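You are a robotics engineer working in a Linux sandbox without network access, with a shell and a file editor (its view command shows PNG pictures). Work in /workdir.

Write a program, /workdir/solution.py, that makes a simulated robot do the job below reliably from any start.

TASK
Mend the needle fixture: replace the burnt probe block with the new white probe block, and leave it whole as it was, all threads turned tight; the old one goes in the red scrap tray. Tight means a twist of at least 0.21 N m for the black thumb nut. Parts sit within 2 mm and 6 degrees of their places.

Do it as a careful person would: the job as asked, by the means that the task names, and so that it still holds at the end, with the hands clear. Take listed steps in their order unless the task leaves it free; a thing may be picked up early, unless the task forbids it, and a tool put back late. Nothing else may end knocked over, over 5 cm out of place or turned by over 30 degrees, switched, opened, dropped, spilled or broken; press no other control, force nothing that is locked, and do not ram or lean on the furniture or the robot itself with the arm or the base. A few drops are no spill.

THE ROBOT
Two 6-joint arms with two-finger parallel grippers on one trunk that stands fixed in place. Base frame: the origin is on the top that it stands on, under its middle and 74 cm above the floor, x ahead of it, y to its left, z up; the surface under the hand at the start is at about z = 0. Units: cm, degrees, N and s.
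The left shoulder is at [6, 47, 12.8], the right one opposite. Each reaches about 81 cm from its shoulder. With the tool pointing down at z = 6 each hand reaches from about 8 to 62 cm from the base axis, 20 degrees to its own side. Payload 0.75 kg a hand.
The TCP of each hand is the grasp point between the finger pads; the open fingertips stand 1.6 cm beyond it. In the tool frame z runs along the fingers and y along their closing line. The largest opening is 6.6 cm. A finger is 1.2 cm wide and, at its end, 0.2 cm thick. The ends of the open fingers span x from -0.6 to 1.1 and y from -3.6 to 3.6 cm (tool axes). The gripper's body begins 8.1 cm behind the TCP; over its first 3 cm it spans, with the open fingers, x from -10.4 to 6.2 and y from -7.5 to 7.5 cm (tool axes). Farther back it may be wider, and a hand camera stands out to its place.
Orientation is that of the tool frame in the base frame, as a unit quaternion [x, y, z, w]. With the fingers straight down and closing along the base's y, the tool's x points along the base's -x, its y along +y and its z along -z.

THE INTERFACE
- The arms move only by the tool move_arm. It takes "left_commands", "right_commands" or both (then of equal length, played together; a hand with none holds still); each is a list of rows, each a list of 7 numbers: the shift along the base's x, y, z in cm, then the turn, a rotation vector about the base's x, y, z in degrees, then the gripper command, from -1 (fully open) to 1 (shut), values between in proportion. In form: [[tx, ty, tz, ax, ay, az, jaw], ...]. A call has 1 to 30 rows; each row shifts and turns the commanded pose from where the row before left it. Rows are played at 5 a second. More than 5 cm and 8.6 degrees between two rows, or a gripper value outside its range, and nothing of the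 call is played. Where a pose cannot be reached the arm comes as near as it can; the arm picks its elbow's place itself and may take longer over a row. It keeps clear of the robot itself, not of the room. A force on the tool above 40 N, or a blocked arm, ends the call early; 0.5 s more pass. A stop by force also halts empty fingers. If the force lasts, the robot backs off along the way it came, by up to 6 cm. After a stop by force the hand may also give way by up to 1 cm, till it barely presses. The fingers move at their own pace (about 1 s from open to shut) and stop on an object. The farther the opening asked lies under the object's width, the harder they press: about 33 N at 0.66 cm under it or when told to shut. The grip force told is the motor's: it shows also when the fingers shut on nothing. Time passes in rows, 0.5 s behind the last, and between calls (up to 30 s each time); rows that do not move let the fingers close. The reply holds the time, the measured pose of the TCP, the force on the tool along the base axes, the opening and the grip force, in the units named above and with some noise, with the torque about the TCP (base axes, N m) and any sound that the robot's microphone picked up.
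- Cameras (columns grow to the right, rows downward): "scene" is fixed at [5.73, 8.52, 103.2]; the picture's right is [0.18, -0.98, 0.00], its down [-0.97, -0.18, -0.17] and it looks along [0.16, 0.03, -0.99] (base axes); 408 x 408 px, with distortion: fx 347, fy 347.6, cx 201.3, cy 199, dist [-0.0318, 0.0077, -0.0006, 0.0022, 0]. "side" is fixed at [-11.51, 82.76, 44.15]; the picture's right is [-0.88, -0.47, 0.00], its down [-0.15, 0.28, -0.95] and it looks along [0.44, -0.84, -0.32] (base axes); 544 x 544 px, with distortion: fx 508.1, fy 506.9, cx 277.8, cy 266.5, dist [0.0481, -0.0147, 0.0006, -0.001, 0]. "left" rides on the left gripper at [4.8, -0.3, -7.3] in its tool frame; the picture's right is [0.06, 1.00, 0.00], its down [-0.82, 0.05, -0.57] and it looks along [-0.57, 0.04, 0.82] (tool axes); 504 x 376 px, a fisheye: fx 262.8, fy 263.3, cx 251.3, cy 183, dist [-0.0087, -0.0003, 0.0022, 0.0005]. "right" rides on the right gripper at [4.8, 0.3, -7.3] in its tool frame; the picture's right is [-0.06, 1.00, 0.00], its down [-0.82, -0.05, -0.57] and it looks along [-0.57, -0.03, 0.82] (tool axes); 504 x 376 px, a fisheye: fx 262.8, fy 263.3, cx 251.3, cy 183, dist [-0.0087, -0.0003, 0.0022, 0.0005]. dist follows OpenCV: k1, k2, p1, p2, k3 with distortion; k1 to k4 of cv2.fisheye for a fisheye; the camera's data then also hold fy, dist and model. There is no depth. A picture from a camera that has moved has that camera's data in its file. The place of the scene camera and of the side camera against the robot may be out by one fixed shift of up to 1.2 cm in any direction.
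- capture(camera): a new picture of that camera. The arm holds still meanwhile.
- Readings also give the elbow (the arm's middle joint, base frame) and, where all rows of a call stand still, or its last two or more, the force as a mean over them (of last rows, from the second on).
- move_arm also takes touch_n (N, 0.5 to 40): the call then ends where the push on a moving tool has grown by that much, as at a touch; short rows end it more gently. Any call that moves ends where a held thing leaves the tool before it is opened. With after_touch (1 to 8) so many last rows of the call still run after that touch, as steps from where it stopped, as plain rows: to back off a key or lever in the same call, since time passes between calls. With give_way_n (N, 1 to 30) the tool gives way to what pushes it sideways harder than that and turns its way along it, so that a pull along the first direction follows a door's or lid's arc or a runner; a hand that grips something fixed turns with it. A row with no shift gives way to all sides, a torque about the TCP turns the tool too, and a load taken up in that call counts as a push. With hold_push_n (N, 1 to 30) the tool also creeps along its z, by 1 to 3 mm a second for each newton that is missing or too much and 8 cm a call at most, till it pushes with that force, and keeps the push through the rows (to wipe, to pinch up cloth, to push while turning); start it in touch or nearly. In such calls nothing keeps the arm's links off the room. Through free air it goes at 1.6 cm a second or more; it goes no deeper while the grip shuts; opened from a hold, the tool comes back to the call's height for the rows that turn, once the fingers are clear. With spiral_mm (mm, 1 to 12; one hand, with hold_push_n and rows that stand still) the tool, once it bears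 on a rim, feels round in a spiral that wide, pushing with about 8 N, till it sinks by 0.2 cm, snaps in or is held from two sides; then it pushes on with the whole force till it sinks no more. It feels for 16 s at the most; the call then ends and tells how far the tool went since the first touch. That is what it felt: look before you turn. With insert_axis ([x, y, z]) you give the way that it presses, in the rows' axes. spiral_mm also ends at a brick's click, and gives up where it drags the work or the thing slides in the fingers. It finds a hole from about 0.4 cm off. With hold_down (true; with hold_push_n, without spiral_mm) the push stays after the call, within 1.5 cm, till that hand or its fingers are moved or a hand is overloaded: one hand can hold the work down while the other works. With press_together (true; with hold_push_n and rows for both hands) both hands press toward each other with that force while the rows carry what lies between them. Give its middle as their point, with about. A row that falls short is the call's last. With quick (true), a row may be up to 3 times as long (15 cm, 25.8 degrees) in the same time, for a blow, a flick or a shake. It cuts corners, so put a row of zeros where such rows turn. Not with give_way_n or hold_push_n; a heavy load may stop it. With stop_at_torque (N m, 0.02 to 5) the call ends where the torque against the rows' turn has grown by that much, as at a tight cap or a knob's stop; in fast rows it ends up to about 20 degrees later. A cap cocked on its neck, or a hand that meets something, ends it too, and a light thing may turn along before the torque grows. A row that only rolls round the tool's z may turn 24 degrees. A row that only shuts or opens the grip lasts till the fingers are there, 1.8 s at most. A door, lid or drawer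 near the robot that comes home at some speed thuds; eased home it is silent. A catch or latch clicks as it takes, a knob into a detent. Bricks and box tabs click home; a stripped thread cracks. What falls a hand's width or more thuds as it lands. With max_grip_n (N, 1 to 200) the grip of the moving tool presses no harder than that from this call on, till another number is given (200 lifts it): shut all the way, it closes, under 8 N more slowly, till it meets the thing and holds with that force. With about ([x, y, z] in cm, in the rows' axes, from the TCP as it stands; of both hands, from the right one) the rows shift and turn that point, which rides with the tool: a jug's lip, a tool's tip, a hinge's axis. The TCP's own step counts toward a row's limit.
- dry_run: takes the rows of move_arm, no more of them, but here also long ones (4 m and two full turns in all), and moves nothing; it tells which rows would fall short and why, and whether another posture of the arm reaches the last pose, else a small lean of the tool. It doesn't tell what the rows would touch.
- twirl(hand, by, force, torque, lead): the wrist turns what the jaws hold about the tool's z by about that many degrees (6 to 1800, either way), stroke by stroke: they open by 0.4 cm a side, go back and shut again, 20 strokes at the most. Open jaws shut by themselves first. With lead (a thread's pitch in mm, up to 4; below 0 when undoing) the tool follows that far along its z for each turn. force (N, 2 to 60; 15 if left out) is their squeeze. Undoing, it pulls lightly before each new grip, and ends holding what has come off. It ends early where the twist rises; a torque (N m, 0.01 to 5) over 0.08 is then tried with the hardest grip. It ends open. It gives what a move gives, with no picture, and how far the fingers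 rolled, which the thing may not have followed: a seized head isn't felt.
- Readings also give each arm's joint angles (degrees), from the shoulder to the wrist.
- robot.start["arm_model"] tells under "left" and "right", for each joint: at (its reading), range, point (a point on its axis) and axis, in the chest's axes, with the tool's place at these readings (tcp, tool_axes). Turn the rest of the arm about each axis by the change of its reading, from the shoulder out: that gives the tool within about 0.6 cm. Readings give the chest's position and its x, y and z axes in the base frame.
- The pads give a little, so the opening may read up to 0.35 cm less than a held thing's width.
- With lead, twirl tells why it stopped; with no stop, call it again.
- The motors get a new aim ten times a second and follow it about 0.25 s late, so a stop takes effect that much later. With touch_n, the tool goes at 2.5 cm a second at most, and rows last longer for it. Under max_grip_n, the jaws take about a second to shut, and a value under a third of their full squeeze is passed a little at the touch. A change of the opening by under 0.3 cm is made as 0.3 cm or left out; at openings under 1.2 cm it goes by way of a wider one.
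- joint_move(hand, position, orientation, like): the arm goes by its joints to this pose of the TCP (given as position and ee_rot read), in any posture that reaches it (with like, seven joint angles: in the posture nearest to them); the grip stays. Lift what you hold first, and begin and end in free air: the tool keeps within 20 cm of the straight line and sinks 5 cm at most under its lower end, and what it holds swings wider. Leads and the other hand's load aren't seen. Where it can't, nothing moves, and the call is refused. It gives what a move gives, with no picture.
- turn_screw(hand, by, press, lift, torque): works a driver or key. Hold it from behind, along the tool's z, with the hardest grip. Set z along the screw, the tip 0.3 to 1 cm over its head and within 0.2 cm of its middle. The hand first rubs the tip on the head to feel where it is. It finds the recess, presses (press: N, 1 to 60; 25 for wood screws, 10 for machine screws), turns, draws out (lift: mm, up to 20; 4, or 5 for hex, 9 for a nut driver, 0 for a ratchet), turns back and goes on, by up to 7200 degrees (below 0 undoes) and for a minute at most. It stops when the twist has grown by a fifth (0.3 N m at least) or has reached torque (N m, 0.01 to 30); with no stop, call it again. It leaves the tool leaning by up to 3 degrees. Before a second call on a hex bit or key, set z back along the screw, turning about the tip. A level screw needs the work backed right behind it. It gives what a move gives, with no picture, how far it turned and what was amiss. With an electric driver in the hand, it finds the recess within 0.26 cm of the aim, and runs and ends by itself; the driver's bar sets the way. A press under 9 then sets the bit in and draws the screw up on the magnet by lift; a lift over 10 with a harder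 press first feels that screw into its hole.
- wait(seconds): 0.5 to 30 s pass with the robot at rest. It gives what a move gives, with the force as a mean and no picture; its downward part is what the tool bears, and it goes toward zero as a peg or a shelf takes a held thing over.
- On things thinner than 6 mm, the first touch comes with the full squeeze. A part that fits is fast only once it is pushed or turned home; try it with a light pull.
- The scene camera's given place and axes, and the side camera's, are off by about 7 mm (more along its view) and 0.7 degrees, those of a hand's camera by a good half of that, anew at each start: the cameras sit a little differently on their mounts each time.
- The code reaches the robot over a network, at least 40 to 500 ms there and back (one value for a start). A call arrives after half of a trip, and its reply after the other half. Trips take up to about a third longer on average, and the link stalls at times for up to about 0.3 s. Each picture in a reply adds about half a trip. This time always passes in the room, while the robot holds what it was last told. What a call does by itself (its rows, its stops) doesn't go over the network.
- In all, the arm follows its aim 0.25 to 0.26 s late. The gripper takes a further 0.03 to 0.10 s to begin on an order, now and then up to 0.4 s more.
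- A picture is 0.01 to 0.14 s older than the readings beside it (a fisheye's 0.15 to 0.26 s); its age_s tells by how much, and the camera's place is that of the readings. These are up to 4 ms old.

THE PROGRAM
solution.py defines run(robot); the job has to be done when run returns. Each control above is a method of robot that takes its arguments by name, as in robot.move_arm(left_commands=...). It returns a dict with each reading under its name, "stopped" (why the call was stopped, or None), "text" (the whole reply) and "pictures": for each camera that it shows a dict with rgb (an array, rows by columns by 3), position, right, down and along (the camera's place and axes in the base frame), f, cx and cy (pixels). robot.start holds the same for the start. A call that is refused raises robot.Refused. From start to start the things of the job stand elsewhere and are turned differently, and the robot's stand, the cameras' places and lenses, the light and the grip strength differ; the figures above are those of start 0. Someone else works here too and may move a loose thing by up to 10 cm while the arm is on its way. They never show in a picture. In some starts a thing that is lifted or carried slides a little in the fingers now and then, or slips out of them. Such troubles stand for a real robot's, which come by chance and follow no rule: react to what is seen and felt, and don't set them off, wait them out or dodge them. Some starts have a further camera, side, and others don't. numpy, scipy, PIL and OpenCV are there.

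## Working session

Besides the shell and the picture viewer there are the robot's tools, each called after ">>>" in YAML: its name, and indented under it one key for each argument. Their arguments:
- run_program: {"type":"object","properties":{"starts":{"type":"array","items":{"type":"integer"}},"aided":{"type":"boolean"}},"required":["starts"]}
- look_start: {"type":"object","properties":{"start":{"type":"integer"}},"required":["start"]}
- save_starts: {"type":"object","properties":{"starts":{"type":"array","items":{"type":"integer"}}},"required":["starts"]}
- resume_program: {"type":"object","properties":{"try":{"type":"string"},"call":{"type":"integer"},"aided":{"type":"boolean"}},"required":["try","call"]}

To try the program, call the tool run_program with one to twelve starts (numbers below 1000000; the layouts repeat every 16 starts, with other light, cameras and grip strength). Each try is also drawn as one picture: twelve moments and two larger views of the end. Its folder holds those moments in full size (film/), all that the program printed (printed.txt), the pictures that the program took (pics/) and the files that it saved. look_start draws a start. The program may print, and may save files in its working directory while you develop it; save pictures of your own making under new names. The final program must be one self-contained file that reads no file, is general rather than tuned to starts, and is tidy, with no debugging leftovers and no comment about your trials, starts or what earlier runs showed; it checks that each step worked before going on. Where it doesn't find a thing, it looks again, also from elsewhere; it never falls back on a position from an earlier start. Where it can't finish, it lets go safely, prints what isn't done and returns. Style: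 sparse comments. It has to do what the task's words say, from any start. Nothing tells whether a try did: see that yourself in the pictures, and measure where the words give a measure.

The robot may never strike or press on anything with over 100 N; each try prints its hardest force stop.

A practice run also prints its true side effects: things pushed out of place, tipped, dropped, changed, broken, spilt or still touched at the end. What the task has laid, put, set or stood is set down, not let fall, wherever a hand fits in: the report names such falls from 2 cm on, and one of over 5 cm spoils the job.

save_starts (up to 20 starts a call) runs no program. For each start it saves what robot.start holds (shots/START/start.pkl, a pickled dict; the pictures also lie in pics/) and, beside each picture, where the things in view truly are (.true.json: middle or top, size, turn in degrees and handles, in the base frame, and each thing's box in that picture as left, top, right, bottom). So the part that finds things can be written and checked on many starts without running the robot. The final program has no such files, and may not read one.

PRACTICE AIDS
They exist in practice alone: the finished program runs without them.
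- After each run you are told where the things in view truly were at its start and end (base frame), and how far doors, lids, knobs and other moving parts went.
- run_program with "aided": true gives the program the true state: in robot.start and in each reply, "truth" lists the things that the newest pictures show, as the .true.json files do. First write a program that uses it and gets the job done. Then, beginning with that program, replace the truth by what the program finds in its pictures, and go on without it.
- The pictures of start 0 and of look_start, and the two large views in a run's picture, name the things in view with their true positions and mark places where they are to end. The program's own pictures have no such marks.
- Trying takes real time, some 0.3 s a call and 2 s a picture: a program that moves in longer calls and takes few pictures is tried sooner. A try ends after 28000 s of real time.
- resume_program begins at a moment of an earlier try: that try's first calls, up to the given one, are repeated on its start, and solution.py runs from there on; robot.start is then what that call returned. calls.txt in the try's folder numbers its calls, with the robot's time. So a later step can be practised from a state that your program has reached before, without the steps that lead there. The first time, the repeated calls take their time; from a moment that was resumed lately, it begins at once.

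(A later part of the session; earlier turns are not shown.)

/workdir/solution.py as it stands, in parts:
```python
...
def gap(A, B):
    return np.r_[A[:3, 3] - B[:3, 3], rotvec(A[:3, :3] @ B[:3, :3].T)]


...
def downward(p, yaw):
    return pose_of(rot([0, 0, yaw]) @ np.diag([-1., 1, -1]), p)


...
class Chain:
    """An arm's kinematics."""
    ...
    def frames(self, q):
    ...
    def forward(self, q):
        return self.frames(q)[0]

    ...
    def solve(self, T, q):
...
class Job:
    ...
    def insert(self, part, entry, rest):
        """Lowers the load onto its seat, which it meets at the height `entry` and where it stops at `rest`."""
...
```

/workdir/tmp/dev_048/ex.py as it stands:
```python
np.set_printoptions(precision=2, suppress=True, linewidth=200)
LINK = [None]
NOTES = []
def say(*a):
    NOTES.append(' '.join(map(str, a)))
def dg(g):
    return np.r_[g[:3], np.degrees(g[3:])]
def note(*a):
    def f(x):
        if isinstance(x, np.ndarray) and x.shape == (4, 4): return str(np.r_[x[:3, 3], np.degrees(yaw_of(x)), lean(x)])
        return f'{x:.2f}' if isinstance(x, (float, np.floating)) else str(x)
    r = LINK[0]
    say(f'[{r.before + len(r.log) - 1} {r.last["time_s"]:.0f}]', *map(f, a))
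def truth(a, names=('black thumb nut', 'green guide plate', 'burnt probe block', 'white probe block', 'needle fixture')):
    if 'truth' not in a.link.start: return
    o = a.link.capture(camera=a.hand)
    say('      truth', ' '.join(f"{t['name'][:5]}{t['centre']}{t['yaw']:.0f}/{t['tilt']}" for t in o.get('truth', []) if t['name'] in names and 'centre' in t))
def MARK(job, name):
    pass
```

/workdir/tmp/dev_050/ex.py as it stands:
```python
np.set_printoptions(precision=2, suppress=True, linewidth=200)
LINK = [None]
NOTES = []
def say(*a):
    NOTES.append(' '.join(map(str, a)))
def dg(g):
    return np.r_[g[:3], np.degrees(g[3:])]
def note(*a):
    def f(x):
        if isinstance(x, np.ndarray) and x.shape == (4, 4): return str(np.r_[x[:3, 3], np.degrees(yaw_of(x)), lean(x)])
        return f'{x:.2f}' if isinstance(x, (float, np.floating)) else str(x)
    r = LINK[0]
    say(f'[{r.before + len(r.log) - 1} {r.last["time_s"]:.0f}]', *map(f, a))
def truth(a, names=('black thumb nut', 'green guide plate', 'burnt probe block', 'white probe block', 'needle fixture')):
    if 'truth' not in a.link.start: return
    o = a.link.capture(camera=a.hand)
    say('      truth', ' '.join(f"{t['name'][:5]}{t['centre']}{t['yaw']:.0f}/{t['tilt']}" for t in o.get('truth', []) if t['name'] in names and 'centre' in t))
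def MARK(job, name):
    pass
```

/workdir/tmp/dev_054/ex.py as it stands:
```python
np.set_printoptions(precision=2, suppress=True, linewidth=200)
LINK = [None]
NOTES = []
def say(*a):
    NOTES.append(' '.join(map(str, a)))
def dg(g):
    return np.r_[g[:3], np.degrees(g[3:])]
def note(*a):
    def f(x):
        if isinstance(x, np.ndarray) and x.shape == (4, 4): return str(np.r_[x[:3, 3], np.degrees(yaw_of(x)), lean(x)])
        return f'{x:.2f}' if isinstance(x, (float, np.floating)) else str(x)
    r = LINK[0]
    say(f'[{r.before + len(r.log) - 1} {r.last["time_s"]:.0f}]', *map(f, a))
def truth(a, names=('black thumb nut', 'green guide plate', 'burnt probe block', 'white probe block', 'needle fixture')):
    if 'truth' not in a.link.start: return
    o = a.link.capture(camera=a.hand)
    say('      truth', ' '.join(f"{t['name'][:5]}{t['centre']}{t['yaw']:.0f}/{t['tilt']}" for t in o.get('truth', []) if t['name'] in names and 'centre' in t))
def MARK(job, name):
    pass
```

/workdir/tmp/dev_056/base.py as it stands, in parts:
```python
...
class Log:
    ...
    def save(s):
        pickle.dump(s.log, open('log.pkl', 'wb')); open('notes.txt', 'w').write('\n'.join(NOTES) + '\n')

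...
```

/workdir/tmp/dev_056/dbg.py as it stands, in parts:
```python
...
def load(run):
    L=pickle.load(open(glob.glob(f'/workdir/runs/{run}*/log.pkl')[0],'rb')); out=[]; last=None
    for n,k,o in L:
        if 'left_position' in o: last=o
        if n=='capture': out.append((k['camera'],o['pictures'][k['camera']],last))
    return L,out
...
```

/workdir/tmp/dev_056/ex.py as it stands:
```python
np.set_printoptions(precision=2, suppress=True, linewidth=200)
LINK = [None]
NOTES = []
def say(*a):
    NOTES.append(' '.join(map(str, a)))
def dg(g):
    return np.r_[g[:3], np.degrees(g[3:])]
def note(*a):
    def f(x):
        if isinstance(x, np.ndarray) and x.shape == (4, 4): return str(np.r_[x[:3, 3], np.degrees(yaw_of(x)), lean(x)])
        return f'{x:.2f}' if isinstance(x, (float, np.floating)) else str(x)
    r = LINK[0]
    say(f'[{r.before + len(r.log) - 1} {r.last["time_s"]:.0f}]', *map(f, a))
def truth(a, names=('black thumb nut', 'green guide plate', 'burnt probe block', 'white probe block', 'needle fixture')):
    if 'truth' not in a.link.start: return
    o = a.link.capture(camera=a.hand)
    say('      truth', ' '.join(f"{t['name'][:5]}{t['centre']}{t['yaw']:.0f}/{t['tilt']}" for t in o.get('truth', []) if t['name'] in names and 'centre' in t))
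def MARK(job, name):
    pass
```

```bash
cd /workdir && cat dev/arm.py; cat dev/kin.py
```

```text
# how far each joint's command has to lead before friction lets it move
SLACK = np.radians([0.12, 0.9, 0.25, 0.12, 0.17, 0.15])
FINE = np.radians([0.05, 0.15, 0.15, 0.2, 0.2, 0.25])
# bends the elbow and keeps the hand's pitch
DRAW_IN = np.array([0, -0.5, 1, 0, -0.5, 0])
OPENING = 6.6
ROLL = 160


class Snag(Exception):
    """A step went wrong and may be tried again."""


def read_pose(reply, hand):
    return pose_of(Rot.from_quat(reply[hand + '_ee_rot']).as_matrix(), reply[hand + '_position'])


class Sight:
    """A hand camera's picture with its place and the fingers masked."""

    def __init__(self, arm):
        self.view = View(arm.link.capture(camera=arm.hand)['pictures'][arm.hand])
        self.mask = finger_mask(self.view, inv(arm.mount), arm.width)
        self.arm = arm

    @property
    def eye(self):
        return self.arm.pose @ self.arm.mount


class Arm:
    """One arm: keeps track of its commanded pose and of how far its readings lie from the truth."""

    def __init__(self, link, hand):
        self.link, self.hand = link, hand
        self.chain = Chain(link.start, hand)
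        self.shoulder = self.chain.point[0, :2]
        self.side, self.sense = np.sign(self.shoulder[1]), np.sign(self.chain.axis[5, 2])
        self.bias, self.cov, self.anchor = np.zeros(6), None, None
        read = read_pose(link.start, hand)
        plumb = downward(read[:3, 3], 0)
        self.aim = self.chain.solve(pose_of(rot(0.7 * gap(plumb, read)[3:]) @ plumb[:3, :3], read[:3, 3]), self.joints)
        self.lead, self.slack, self.way = self.aim - self.joints, SLACK, np.zeros(6)
        self.doubt = np.array([np.diag(np.square([0.02, 0.35 * s])) for s in SLACK])
        self.jaw, self.least_bend = -1.0, np.radians(29)
        self.mount = self.given_mount = inv(read) @ View(link.start['pictures'][hand]).given
        self.held = self.in_hand = None
        self.barred = []

    @property
    def joints(self):
        seed = np.radians(self.link.last[self.hand + '_joint angles'])[self.chain.keep]
        return self.chain.solve(read_pose(self.link.last, self.hand), seed)

    @property
    def pose(self):
        return self.chain.forward(self.joints + self.bias)

    @property
    def width(self):
        return self.link.last[self.hand + '_width']

    @property
    def force(self):
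        return np.array(self.link.last[self.hand + '_contact_force'])

    @property
    def twist(self):
        return self.link.last[self.hand + '_ft_torque'][2]

    @property
    def wrist(self):
        return self.sense * np.degrees(self.aim[5])

    def grips(self, part):
        return abs(self.width - part.width()) < 0.35

    def distance(self, p):
        return np.linalg.norm(p[..., :2] - self.shoulder, axis=-1)

    def bearing(self, p):
        return np.arctan2(p[..., 1] - self.shoulder[1], p[..., 0] - self.shoulder[0])

    def roll(self, T):
        return wrap(heading(T) - self.bearing(T[:3, 3]))

    def facing(self, p, roll=0):
        return downward(p, self.bearing(np.asarray(p)) + np.radians(roll))

    @staticmethod
    def span(z):
        """How far from the shoulder the hand works well, pointing down at this height."""
        return np.sqrt(59.5 ** 2 - (np.minimum(z, 40) + 7.65) ** 2)

    def reaches(self, p):
        return (self.distance(p) < self.span(p[..., 2])) & (self.distance(p) > 16) & (np.abs(self.bearing(p)) < 2.3)

    def gets_to(self, p):
        """Whether the hand reaches this place on the table with the arm clear of the camera mast."""
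        way = p[:2] - self.shoulder
        nearest = self.shoulder + np.clip(-self.shoulder @ way / (way @ way), 0, 1) * way
        return self.reaches(p + 7 * Z) and np.linalg.norm(nearest) > 8

    def cramp(self, p):
        """By how much a place is so near that the upper arm would lean out over the side of its base."""
        aside = np.maximum(np.abs(np.sin(self.bearing(p))), 0.1)
        upright = 5.8 + np.sqrt(30 ** 2 - (23.2 - np.clip(p[..., 2], 0, 40)) ** 2)
        return np.maximum(upright - 6 / aside - self.distance(p), 0)

    def eased(self, T, most=4.0, rise=0.0):
        """The pose moved away from the shoulder, so that the upper arm stays clear of a wall beside it."""
        p = T[:3, 3]
        return flat(*(p[:2] - self.shoulder) * min(self.cramp(p + rise * Z), most) / self.distance(p), 0, 0) @ T

    def within_reach(self, T):
        T, d = T.copy(), self.distance(T[:3, 3])
        T[:2, 3] = self.shoulder + (T[:2, 3] - self.shoulder) * np.clip(d, 15.5, self.span(T[2, 3]) + 0.5) / d
        return T

    def send(self, rows, **options):
        """Plays rows of shift, turn and jaw; tells whether a rising twist ended them."""
        rows = [[float(x) for x in row] for row in rows]
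        for i in range(0, len(rows), 30):
            reply = self.link.move_arm(**{self.hand + '_commands': rows[i:i + 30]}, **options)
            if reply['stopped']:
                self.aim, self.way = self.joints, np.zeros(6)
                if 'torque grew' not in reply['stopped']:
                    raise Snag(reply['stopped'])
                return True
            if 'out of reach' in reply['text']:
                self.aim, self.way = self.joints + self.lead, np.zeros(6)
                self.least_bend += np.radians(3)
                raise Snag(f'the {self.hand} arm fell short')
        return False

    def line(self, goal, step):
        """Poses from here to the goal, turning the way round that the wrist allows."""
        here = self.pose
        now = self.sense * (self.joints[5] + self.bias[5])
        spin = self.roll(goal) - now + self.bearing(goal[:3, 3]) - self.bearing(here[:3, 3])
        spin += wrap(heading(goal) - heading(here) - spin)
        tilt = rotvec(goal[:3, :3] @ (rot([0, 0, spin]) @ here[:3, :3]).T)
        shift = goal[:3, 3] - here[:3, 3]
        n = max(2, int(np.ceil(max(np.linalg.norm(shift) / step, np.degrees(abs(spin) + np.linalg.norm(tilt)) / 7.5))))
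        return [pose_of(rot(tilt * s) @ rot([0, 0, spin * s]) @ here[:3, :3], here[:3, 3] + shift * s)
                for s in np.arange(1, n + 1) / n]

    def follow(self, path, free=True, width=None):
        start = self.joints
        q, aim, way, rows = start, self.aim, self.way, [] if width is None else [self.set_jaw(width)]
        for k, T in enumerate(path):
            ahead = self.chain.solve(self.within_reach(T), q + self.bias) - self.bias
            way = np.where(np.abs(ahead - q) * len(path) > FINE, np.sign(ahead - q), way)
            q = ahead
            new = q + self.lead + (way if k else (way + self.way) / 2) * self.slack
            new += max(self.least_bend - new[2], 0) * DRAW_IN
            new = np.clip(new, *(self.chain.range.T + [[0.03], [-0.03]]))
            d = gap(self.chain.forward(new), self.chain.forward(aim))
            d[3:] = np.degrees(d[3:])
            m = int(max(np.linalg.norm(d[:3]) / 4.9, np.linalg.norm(d[3:]) / 8.5)) + 1
            rows += [[*(d / m), self.jaw]] * m
            aim = new
        self.send(rows + [[0] * 6 + [self.jaw]])
        self.aim, self.way = aim, way
        note('followed', self.hand, len(path), round(self.distance(self.chain.forward(start)[:3, 3])), round(self.distance(path[-1][:3, 3])), dg(gap(self.pose, self.within_reach(path[-1]))))
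        if self.held and not self.grips(self.held):
            raise Snag(f'the {self.held.name} has slipped out of the fingers')
        if free:
            self.adapt(np.abs(self.joints - start)[1:3].sum())

    def adapt(self, travel):
        """Kalman update, joint by joint, of the command's steady lead and of the friction's slack."""
        self.doubt += np.diag([np.radians(0.12) ** 2 + (0.012 * travel) ** 2, np.radians(0.015) ** 2])
        H = np.c_[np.ones(6), self.way]
        PH = np.einsum('jab,jb->ja', self.doubt, H)
        K = PH / ((H * PH).sum(1) + np.radians(0.18) ** 2)[:, None]
        miss = self.aim - self.joints - self.lead - self.way * self.slack
        self.lead, self.slack = self.lead + K[:, 0] * miss, np.clip(self.slack + K[:, 1] * miss, 0.4 * SLACK, 2 * SLACK)
        self.doubt -= K[:, :, None] * PH[:, None]

    def move(self, goal, step=2.5, free=True, width=None):
        self.follow(self.line(goal, step), free, width)

    def settle(self, goal, off=0.08, rise=0.2, turn=0.8, tries=5):
        for _ in range(tries):
            e = gap(goal, self.pose)
            if np.hypot(*e[:2]) < off and abs(e[2]) < rise and np.degrees(np.linalg.norm(e[3:])) < turn:
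                break
            self.move(goal, 1.2)
            if self.force[2] > 12 and self.pose[2, 3] > goal[2, 3] + 0.3:
                self.barred.append(goal)
                raise Snag('the hand has come down on something')

    def draw_up(self, start, by, pull):
        """Rises from a pose in short steps; comes back where it takes more than this pull, and tells if it got up."""
        for rise in np.linspace(0, by, int(by / 0.91) + 2)[1:]:
            self.move(raised(start, rise), 0.45)
            note('lift', dg(gap(self.pose, start)), self.force)
            if self.force[2] < -pull:
                self.move(start, 0.45, False)
                return False
        return True

    def set_jaw(self, width):
        self.jaw = float(np.clip(1 - 2 * width / OPENING, -1, 1))
        return [0] * 6 + [self.jaw]

    def relax(self):
        """Takes the strain against friction off the shoulder and the elbow."""
        aim = self.aim.copy()
        aim[1:3] -= self.way[1:3] * self.slack[1:3]
        d = gap(self.chain.forward(aim), self.chain.forward(self.aim))
        self.aim, self.way = aim, self.way * [1, 0, 0, 1, 1, 1]
        self.send([[*d[:3], *np.degrees(d[3:]), self.jaw]])

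    def grip(self, width, **options):
        self.send([self.set_jaw(width)] * 2, **options)

    def stroke(self, to, width=None, step=23, **options):
        """Sets the fingers, then turns the last joint alone to an angle, anticlockwise from above."""
        angle = (to - self.wrist) * self.sense
        n = max(1, int(np.ceil(abs(angle) / step)))
        rows = [] if width is None else [self.set_jaw(width)]
        rows += [[0, 0, 0, *(self.chain.jacobian(self.aim)[1][3:, 5] * angle / n), self.jaw]] * n
        stopped = self.send(rows, **options)
        if not stopped:
            self.aim[5] += np.radians(angle)
        return stopped

    def calibrate(self, view):
        """Finds the camera's true place on the hand from the fingers' edges; tells whether they were seen."""
        T0, shape = inv(self.given_mount), finger_shape(self.width)
        sigma = np.r_[[0.8] * 3, [np.radians(0.25)] * 3]
        starts = [T for dz in np.arange(-2, 2.1, 0.5)
                  for T in best_shifts(view, shape, T0 @ flat(0, 0, dz, 0), reach=40, keep=2)]
        fits = [fit(view, shape, T0, sigma, pivot=self.given_mount[:3, 3], start=s) for s in starts]
        f = max(fits, key=lambda f: f.count)
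        self.mount = inv(f.pose)
        note('calibrate', f.count, f.share)
        return f.share > 0.8

    def learn(self, seen, still):
        """Kalman update of the joint offsets from a sight of the fixture, which stands level on the table."""
        q = self.joints
        T, J = self.chain.jacobian(q + self.bias)
        fixture = T @ self.mount @ seen
        place = np.array([*fixture[:2, 3], yaw_of(fixture)])
        if self.cov is None:
            spread = np.radians([1.5, 1.2, 1.5, 3, 3, 4])
            self.cov, self.anchor = np.diag(np.square(np.r_[np.zeros(6), 1.5, 1.5, np.radians(2)])), place
            self.cov[:6, :6] = np.linalg.inv(np.diag(spread ** -2) + J[:3].T @ J[:3] / 0.6 ** 2)
        elif not still or np.abs(place - self.anchor)[:2].max() > 2 or abs(wrap(place[2] - self.anchor[2])) > 0.1:
            self.cov[6:, 6:] += np.diag(np.square([3, 3, 0.2]))
            self.anchor = place
        measured = flat(*self.anchor[:2], 0, self.anchor[2]) @ inv(seen) @ inv(self.mount)
        lever = T[:3, 3] - [*self.anchor[:2], 0]
        H = np.c_[J, -np.r_[X, 0, 0, 0], -np.r_[Y, 0, 0, 0], -np.r_[np.cross(Z, lever), Z]]
        noise = np.diag(np.square(np.r_[[0.12] * 3, np.radians([0.3] * 3)]))
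        self.update(H, gap(measured, T), noise)
        note('learn', dg(gap(measured, T)))

    def agree(self, anchor, cov):
        """Takes in where the other arm has the fixture."""
        miss = anchor - self.anchor
        self.update(np.eye(9)[6:], np.r_[miss[:2], wrap(miss[2])], cov)

    def update(self, H, miss, noise):
        K = self.cov @ H.T @ np.linalg.inv(H @ self.cov @ H.T + noise)
        self.cov = self.cov - K @ H @ self.cov
        self.bias, self.anchor = self.bias + (K @ miss)[:6], self.anchor + (K @ miss)[6:]
def pose_of(R, p):
    T = np.eye(4)
    T[:3, :3], T[:3, 3] = R, p
    return T


def inv(T):
    return pose_of(T[:3, :3].T, -T[:3, :3].T @ T[:3, 3])


def rot(v):
    return cv2.Rodrigues(np.asarray(v, float))[0]


def rotvec(R):
    return Rot.from_matrix(R).as_rotvec()


def apply(T, P):
    return np.asarray(P, float) @ T[:3, :3].T + T[:3, 3]


def gap(A, B):
    return np.r_[A[:3, 3] - B[:3, 3], rotvec(A[:3, :3] @ B[:3, :3].T)]


def flat(x, y, z, yaw):
    return pose_of(rot([0, 0, yaw]), [x, y, z])


def downward(p, yaw):
    return pose_of(rot([0, 0, yaw]) @ np.diag([-1., 1, -1]), p)


def yaw_of(T):
    return np.arctan2(T[1, 0], T[0, 0])


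def heading(T):
    return np.arctan2(-T[0, 1], T[1, 1])


def wrap(a):
    return (a + np.pi) % (2 * np.pi) - np.pi


def lean(T):
    return np.degrees(np.arcsin(min(1, np.hypot(*T[:2, 2]))))


def level(T):
    return flat(*T[:2, 3], 0, yaw_of(T))


def raised(T, by):
    return flat(0, 0, by, 0) @ T


def stepped(path):
    """The poses after the first, with more put in where they lie far apart."""
    poses = []
    for A, B in zip(path, path[1:]):
        d = gap(B, A)
        n = int(np.ceil(np.linalg.norm(d * [1, 1, 1.5, 19, 19, 19]) / 3.6 - 0.02))
        poses += [pose_of(B[:3, :3], B[:3, 3] - d[:3] * k / n) for k in range(n - 1, -1, -1)]
    return poses


class Chain:
    """An arm's kinematics."""

    def __init__(self, start, hand):
        m = start['arm_model'][hand]
        keep = [i for i, a in enumerate(m['axis']) if np.any(a)]
        self.keep = keep
        chest = np.array(start['chest position'])
        self.at = np.radians(m['at'])[keep]
        self.range = np.radians(m['range'])[keep]
        self.point = np.array(m['point'])[keep] + chest
        self.axis = np.array(m['axis'])[keep]
        self.axis /= np.linalg.norm(self.axis, axis=1)[:, None]
        self.tool = pose_of(Rot.from_matrix(np.array(m['tool_axes']).T).as_matrix(), np.array(m['tcp']) + chest)

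    def frames(self, q):
        T, pts, axes = np.eye(4), [], []
        for p, a, d in zip(self.point, self.axis, q - self.at):
            pts.append(apply(T, p))
            axes.append(T[:3, :3] @ a)
            R = rot(a * d)
            T = T @ pose_of(R, p - R @ p)
        return T @ self.tool, np.array(pts), np.array(axes)

    def forward(self, q):
        return self.frames(q)[0]

    def jacobian(self, q):
        T, pts, axes = self.frames(q)
        return T, np.vstack([np.cross(axes, T[:3, 3] - pts).T, axes.T])

    def solve(self, T, q):
        q = np.array(q, float)
        for _ in range(40):
            F, J = self.jacobian(q)
            e = gap(T, F)
            if np.abs(e * [1, 1, 1, 30, 30, 30]).max() < 1e-3:
                break
            J, e = J * np.c_[[1, 1, 1, 30, 30, 30]], e * [1, 1, 1, 30, 30, 30]
            d = np.linalg.solve(J.T @ J + 0.05 * np.eye(6), J.T @ e)
            q += d * min(1, 0.4 / np.abs(d).max())
        return q
```

```bash
cd /workdir && ls shots | head -30; ls dev tmp | head -100; cat mk.sh; cat > tmp/near.py <<'E'
import pickle, numpy as np, sys
sys.path.insert(0,'/workdir')
import solution as S
st=pickle.load(open('shots/0/start.pkl','rb'))
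c=S.Chain(st,'right')
print(np.degrees(c.range).round(), np.degrees(c.at).round(), c.point.round(1), c.axis.round(2), c.tool.round(2),sep='\n')
q=np.radians([63,37,36,0,107,63])
for z in (3.3,6.4,12.5):
  for d in (24,20,18,16,15,14,13,12,11,10,9):
    b=np.radians(68)
    T=S.downward([6+d*np.cos(b),-47+d*np.sin(b),z],b)
    q=c.solve(T,q)
    print(z,d,np.degrees(q).round(), np.abs(S.gap(T,c.forward(q))).max().round(3), c.frames(q)[1][2].round(1))
E
python3 tmp/near.py
```

```text
0
1
10
11
12
13
14
15
16
17
18
19
2
20
21
22
23
24
25
26
27
28
29
3
30
31
32
33
34
35
dev:
an1.py
arm.py
base.py
dbg.py
dims2.py
e1.py
e10.py
e2.py
e3.py
e4.py
e5.py
e6.py
e7.py
e8.py
e9.py
ex.py
find.py
fing.pkl
fing.py
fing2.py
fixba.py
head.py
job.py
kin.py
main.py
off.py
old
parts.py
replay.py
rp.py
sub.py
t.py
tail.py
vis.py

tmp:
S15.pkl
a.png
ag.py
b.png
bb.py
ca1.py
ca2.py
ca3.py
ca4.py
ca5.py
col.py
dev_023
dev_026
dev_031
dev_037
dev_044
dev_048
dev_050
dev_054
dev_056
ed.py
ed1.py
ed2.py
ed3.py
ed4.py
final_a.py
final_b.py
final_c.py
final_c_check.py
final_d.py
final_e.py
final_f.py
final_g.py
final_h.py
final_i.py
fr.pkl
fx.py
fx_022_start60.pkl
fx_022_start61.pkl
fx_022_start62.pkl
fx_022_start63.pkl
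fx_022_start64.pkl
fx_022_start67.pkl
fx_022_start68.pkl
fx_022_start71.pkl
h1.py
h2.py
h3.py
held.pkl
held1.py
held2.py
held3.py
ins.py
keep.py
l.py
leaf.png
lean.py
mont.py
mv.py
now1.py
obs.pkl
pf.py
pf2.py
#!/bin/bash
cd /workdir; (echo "import cv2"; cat dev/base.py dev/kin.py dev/vis.py dev/parts.py dev/find.py dev/arm.py dev/job.py dev/ex.py dev/main.py) > solution.py
[ -n "$1" ] && sed -i "s|^RESUME = None|RESUME = '$1'|" solution.py
python3 -c "import solution" ; date
[[-175.  175.]
 [-104.   70.]
 [   2.  178.]
 [-175.  175.]
 [-105.  126.]
 [-175.  175.]]
[ 63.  37.  36.   0. 108.  63.]
[[  6.  -47.    8. ]
 [  6.  -47.   12.8]
 [ 16.2 -26.7  33.3]
 [ 24.8  -9.6  39. ]
 [ 29.1  -1.   41.9]
 [ 29.   -1.1  31.5]]
[[ 0.    0.    1.  ]
 [-0.89  0.45  0.  ]
 [-0.89  0.45  0.  ]
 [ 0.43  0.86  0.29]
 [-0.89  0.45  0.  ]
 [-0.01 -0.01 -1.  ]]
[[-1.000e+00 -0.000e+00 -1.000e-02  2.898e+01]
 [-0.000e+00  1.000e+00 -1.000e-02 -1.240e+00]
 [ 1.000e-02 -1.000e-02 -1.000e+00  2.196e+01]
 [ 0.000e+00  0.000e+00  0.000e+00  1.000e+00]]
3.3 24 [ 68.  -8. 140.  -0.  48.  -0.] 0.0 [  6.6 -45.4  43.3]
3.3 20 [ 68. -16. 148.  -0.  48.  -0.] 0.0 [  5.1 -49.2  43.3]
3.3 18 [ 68. -20. 151.  -0.  49.  -0.] 0.0 [  4.3 -51.2  43.1]
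3.3 16 [ 68. -24. 154.  -0.  50.  -0.] 0.0 [  3.4 -53.4  42.6]
3.3 15 [ 68. -27. 156.  -0.  51.  -0.] 0.0 [  2.9 -54.6  42.3]
3.3 14 [ 68. -29. 158.  -0.  52.  -0.] 0.0 [  2.4 -55.8  41.9]
3.3 13 [ 68. -32. 159.  -0.  53.  -0.] 0.0 [  1.9 -57.1  41.4]
3.3 12 [ 68. -35. 161.  -0.  54.  -0.] 0.0 [  1.4 -58.5  40.8]
3.3 11 [ 68. -38. 162.  -0.  56.  -0.] 0.0 [  0.8 -59.8  40.1]
3.3 10 [ 68. -42. 164.  -0.  58.  -0.] 0.0 [  0.2 -61.3  39.2]
3.3 9 [ 68. -45. 165.  -0.  60.  -0.] 0.0 [ -0.4 -62.8  38.2]
6.4 24 [ 68. -13. 137.  -0.  55.  -0.] 0.0 [  5.7 -47.6  43.4]
6.4 20 [ 68. -21. 144.  -0.  56.  -0.] 0.0 [  4.1 -51.6  43. ]
6.4 18 [ 68. -25. 148.  -0.  58.  -0.] 0.0 [  3.3 -53.7  42.5]
6.4 16 [ 68. -30. 151.  -0.  59.  -0.] 0.0 [  2.3 -56.   41.8]
6.4 15 [ 68. -32. 152.  -0.  60.  -0.] 0.0 [  1.9 -57.2  41.3]
6.4 14 [ 68. -35. 154.  -0.  61.  -0.] 0.0 [  1.4 -58.4  40.8]
6.4 13 [ 68. -38. 155.  -0.  63.  -0.] 0.0 [  0.9 -59.6  40.2]
6.4 12 [ 68. -41. 156.  -0.  64.  -0.] 0.0 [  0.4 -60.9  39.5]
6.4 11 [ 68. -44. 158.  -0.  66.  -0.] 0.0 [ -0.2 -62.2  38.6]
6.4 10 [ 68. -47. 159.  -0.  68.  -0.] 0.0 [ -0.7 -63.5  37.7]
6.4 9 [ 68. -50. 160.  -0.  70.  -0.] 0.0 [ -1.2 -64.8  36.6]
12.5 24 [ 68. -19. 130.  -0.  69.  -0.] 0.0 [  4.5 -50.7  43.1]
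12.5 20 [ 68. -27. 136.  -0.  71.  -0.] 0.0 [  2.9 -54.7  42.2]
12.5 18 [ 68. -32. 139.  -0.  73.  -0.] 0.0 [  2.  -56.8  41.5]
12.5 16 [ 68. -36. 142.  -0.  74.  -0.] 0.0 [  1.2 -58.9  40.5]
12.5 15 [ 68. -39. 143.  -0.  76.  -0.] 0.0 [  0.7 -60.   40. ]
12.5 14 [ 68. -41. 144.  -0.  77.  -0.] 0.0 [  0.3 -61.1  39.3]
12.5 13 [ 68. -44. 145.  -0.  78.  -0.] 0.0 [ -0.1 -62.2  38.6]
12.5 12 [ 68. -46. 147.  -0.  80.  -0.] 0.0 [ -0.6 -63.2  37.9]
12.5 11 [ 68. -49. 148.  -0.  81.  -0.] 0.0 [ -1.  -64.3  37. ]
12.5 10 [ 68. -52. 149.  -0.  83.  -0.] 0.0 [ -1.4 -65.3  36.1]
12.5 9 [ 68. -54. 149.  -0.  85.  -0.] 0.0 [ -1.8 -66.3  35.2]
```

```bash
cd /workdir && ls runs/065_start337/pics runs/065_start337/film; python3 - <<'E'
from PIL import Image
import glob
fs=sorted(glob.glob('/workdir/runs/065_start337/pics/*.png'))
print(fs)
ims=[Image.open(f).convert('RGB') for f in fs[-3:]]
W=sum(i.width for i in ims); im=Image.new('RGB',(W,max(i.height for i in ims)))
x=0
for i in ims: im.paste(i,(x,0)); x+=i.width
im.save('/workdir/tmp/a.png')
E
```

```text
runs/065_start337/film:
00_0s.png
01_9s.png
02_9s.png
03_17s.png
04_26s.png
05_32s.png
06_36s.png
07_42s.png
08_47s.png
09_53s.png
10_58s.png
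11_63s.png

runs/065_start337/pics:
000_left.json
000_left.png
000_right.json
000_right.png
000_scene.json
000_scene.png
000_side.json
000_side.png
004_scene.json
004_scene.png
007_right.json
007_right.png
009_right.json
009_right.png
013_left.json
013_left.png
016_left.json
016_left.png
018_scene.json
018_scene.png
020_right.json
020_right.png
024_right.json
024_right.png
029_right.json
029_right.png
['/workdir/runs/065_start337/pics/000_left.png', '/workdir/runs/065_start337/pics/000_right.png', '/workdir/runs/065_start337/pics/000_scene.png', '/workdir/runs/065_start337/pics/000_side.png', '/workdir/runs/065_start337/pics/004_scene.png', '/workdir/runs/065_start337/pics/007_right.png', '/workdir/runs/065_start337/pics/009_right.png', '/workdir/runs/065_start337/pics/013_left.png', '/workdir/runs/065_start337/pics/016_left.png', '/workdir/runs/065_start337/pics/018_scene.png', '/workdir/runs/065_start337/pics/020_right.png', '/workdir/runs/065_start337/pics/024_right.png', '/workdir/runs/065_start337/pics/029_right.png']
```

View /workdir/tmp/a.png

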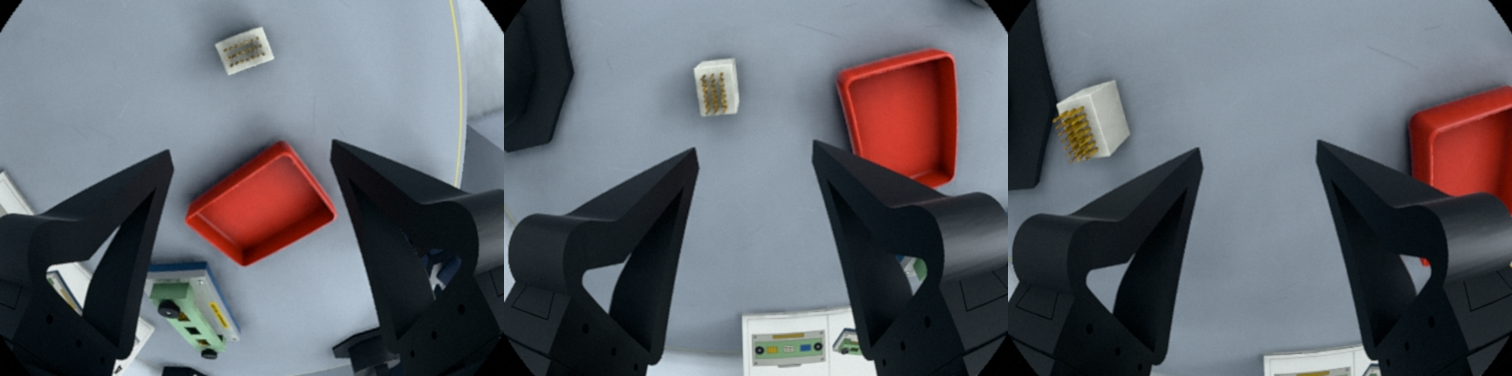

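```bash
cd /workdir && python3 - <<'E'
from PIL import Image, ImageDraw
import glob
im=Image.new('RGB',(4*408,4*408))
for k in range(16):
    i=Image.open(f'shots/{k}/pics/000_scene.png').convert('RGB').resize((408,408))
    ImageDraw.Draw(i).text((4,4),str(k),fill=(255,255,0))
    im.paste(i,((k%4)*408,(k//4)*408))
im.save('tmp/b.png')
E
grep -l -i "blocked\|force" runs/*/printed.txt | head -30
```

```text
runs/002_start2/printed.txt
runs/010_start2/printed.txt
runs/012_start2/printed.txt
runs/013_start2/printed.txt
runs/014_start2/printed.txt
runs/022_start67/printed.txt
runs/023_start78/printed.txt
runs/024_start83/printed.txt
runs/024_start88/printed.txt
runs/024_start94/printed.txt
runs/037_start162/printed.txt
runs/038_start172/printed.txt
runs/045_start215/printed.txt
runs/060_start12/printed.txt
runs/060_start314/printed.txt
runs/064_start11/printed.txt
runs/064_start15/printed.txt
runs/064_start337/printed.txt
runs/064_start4/printed.txt
```

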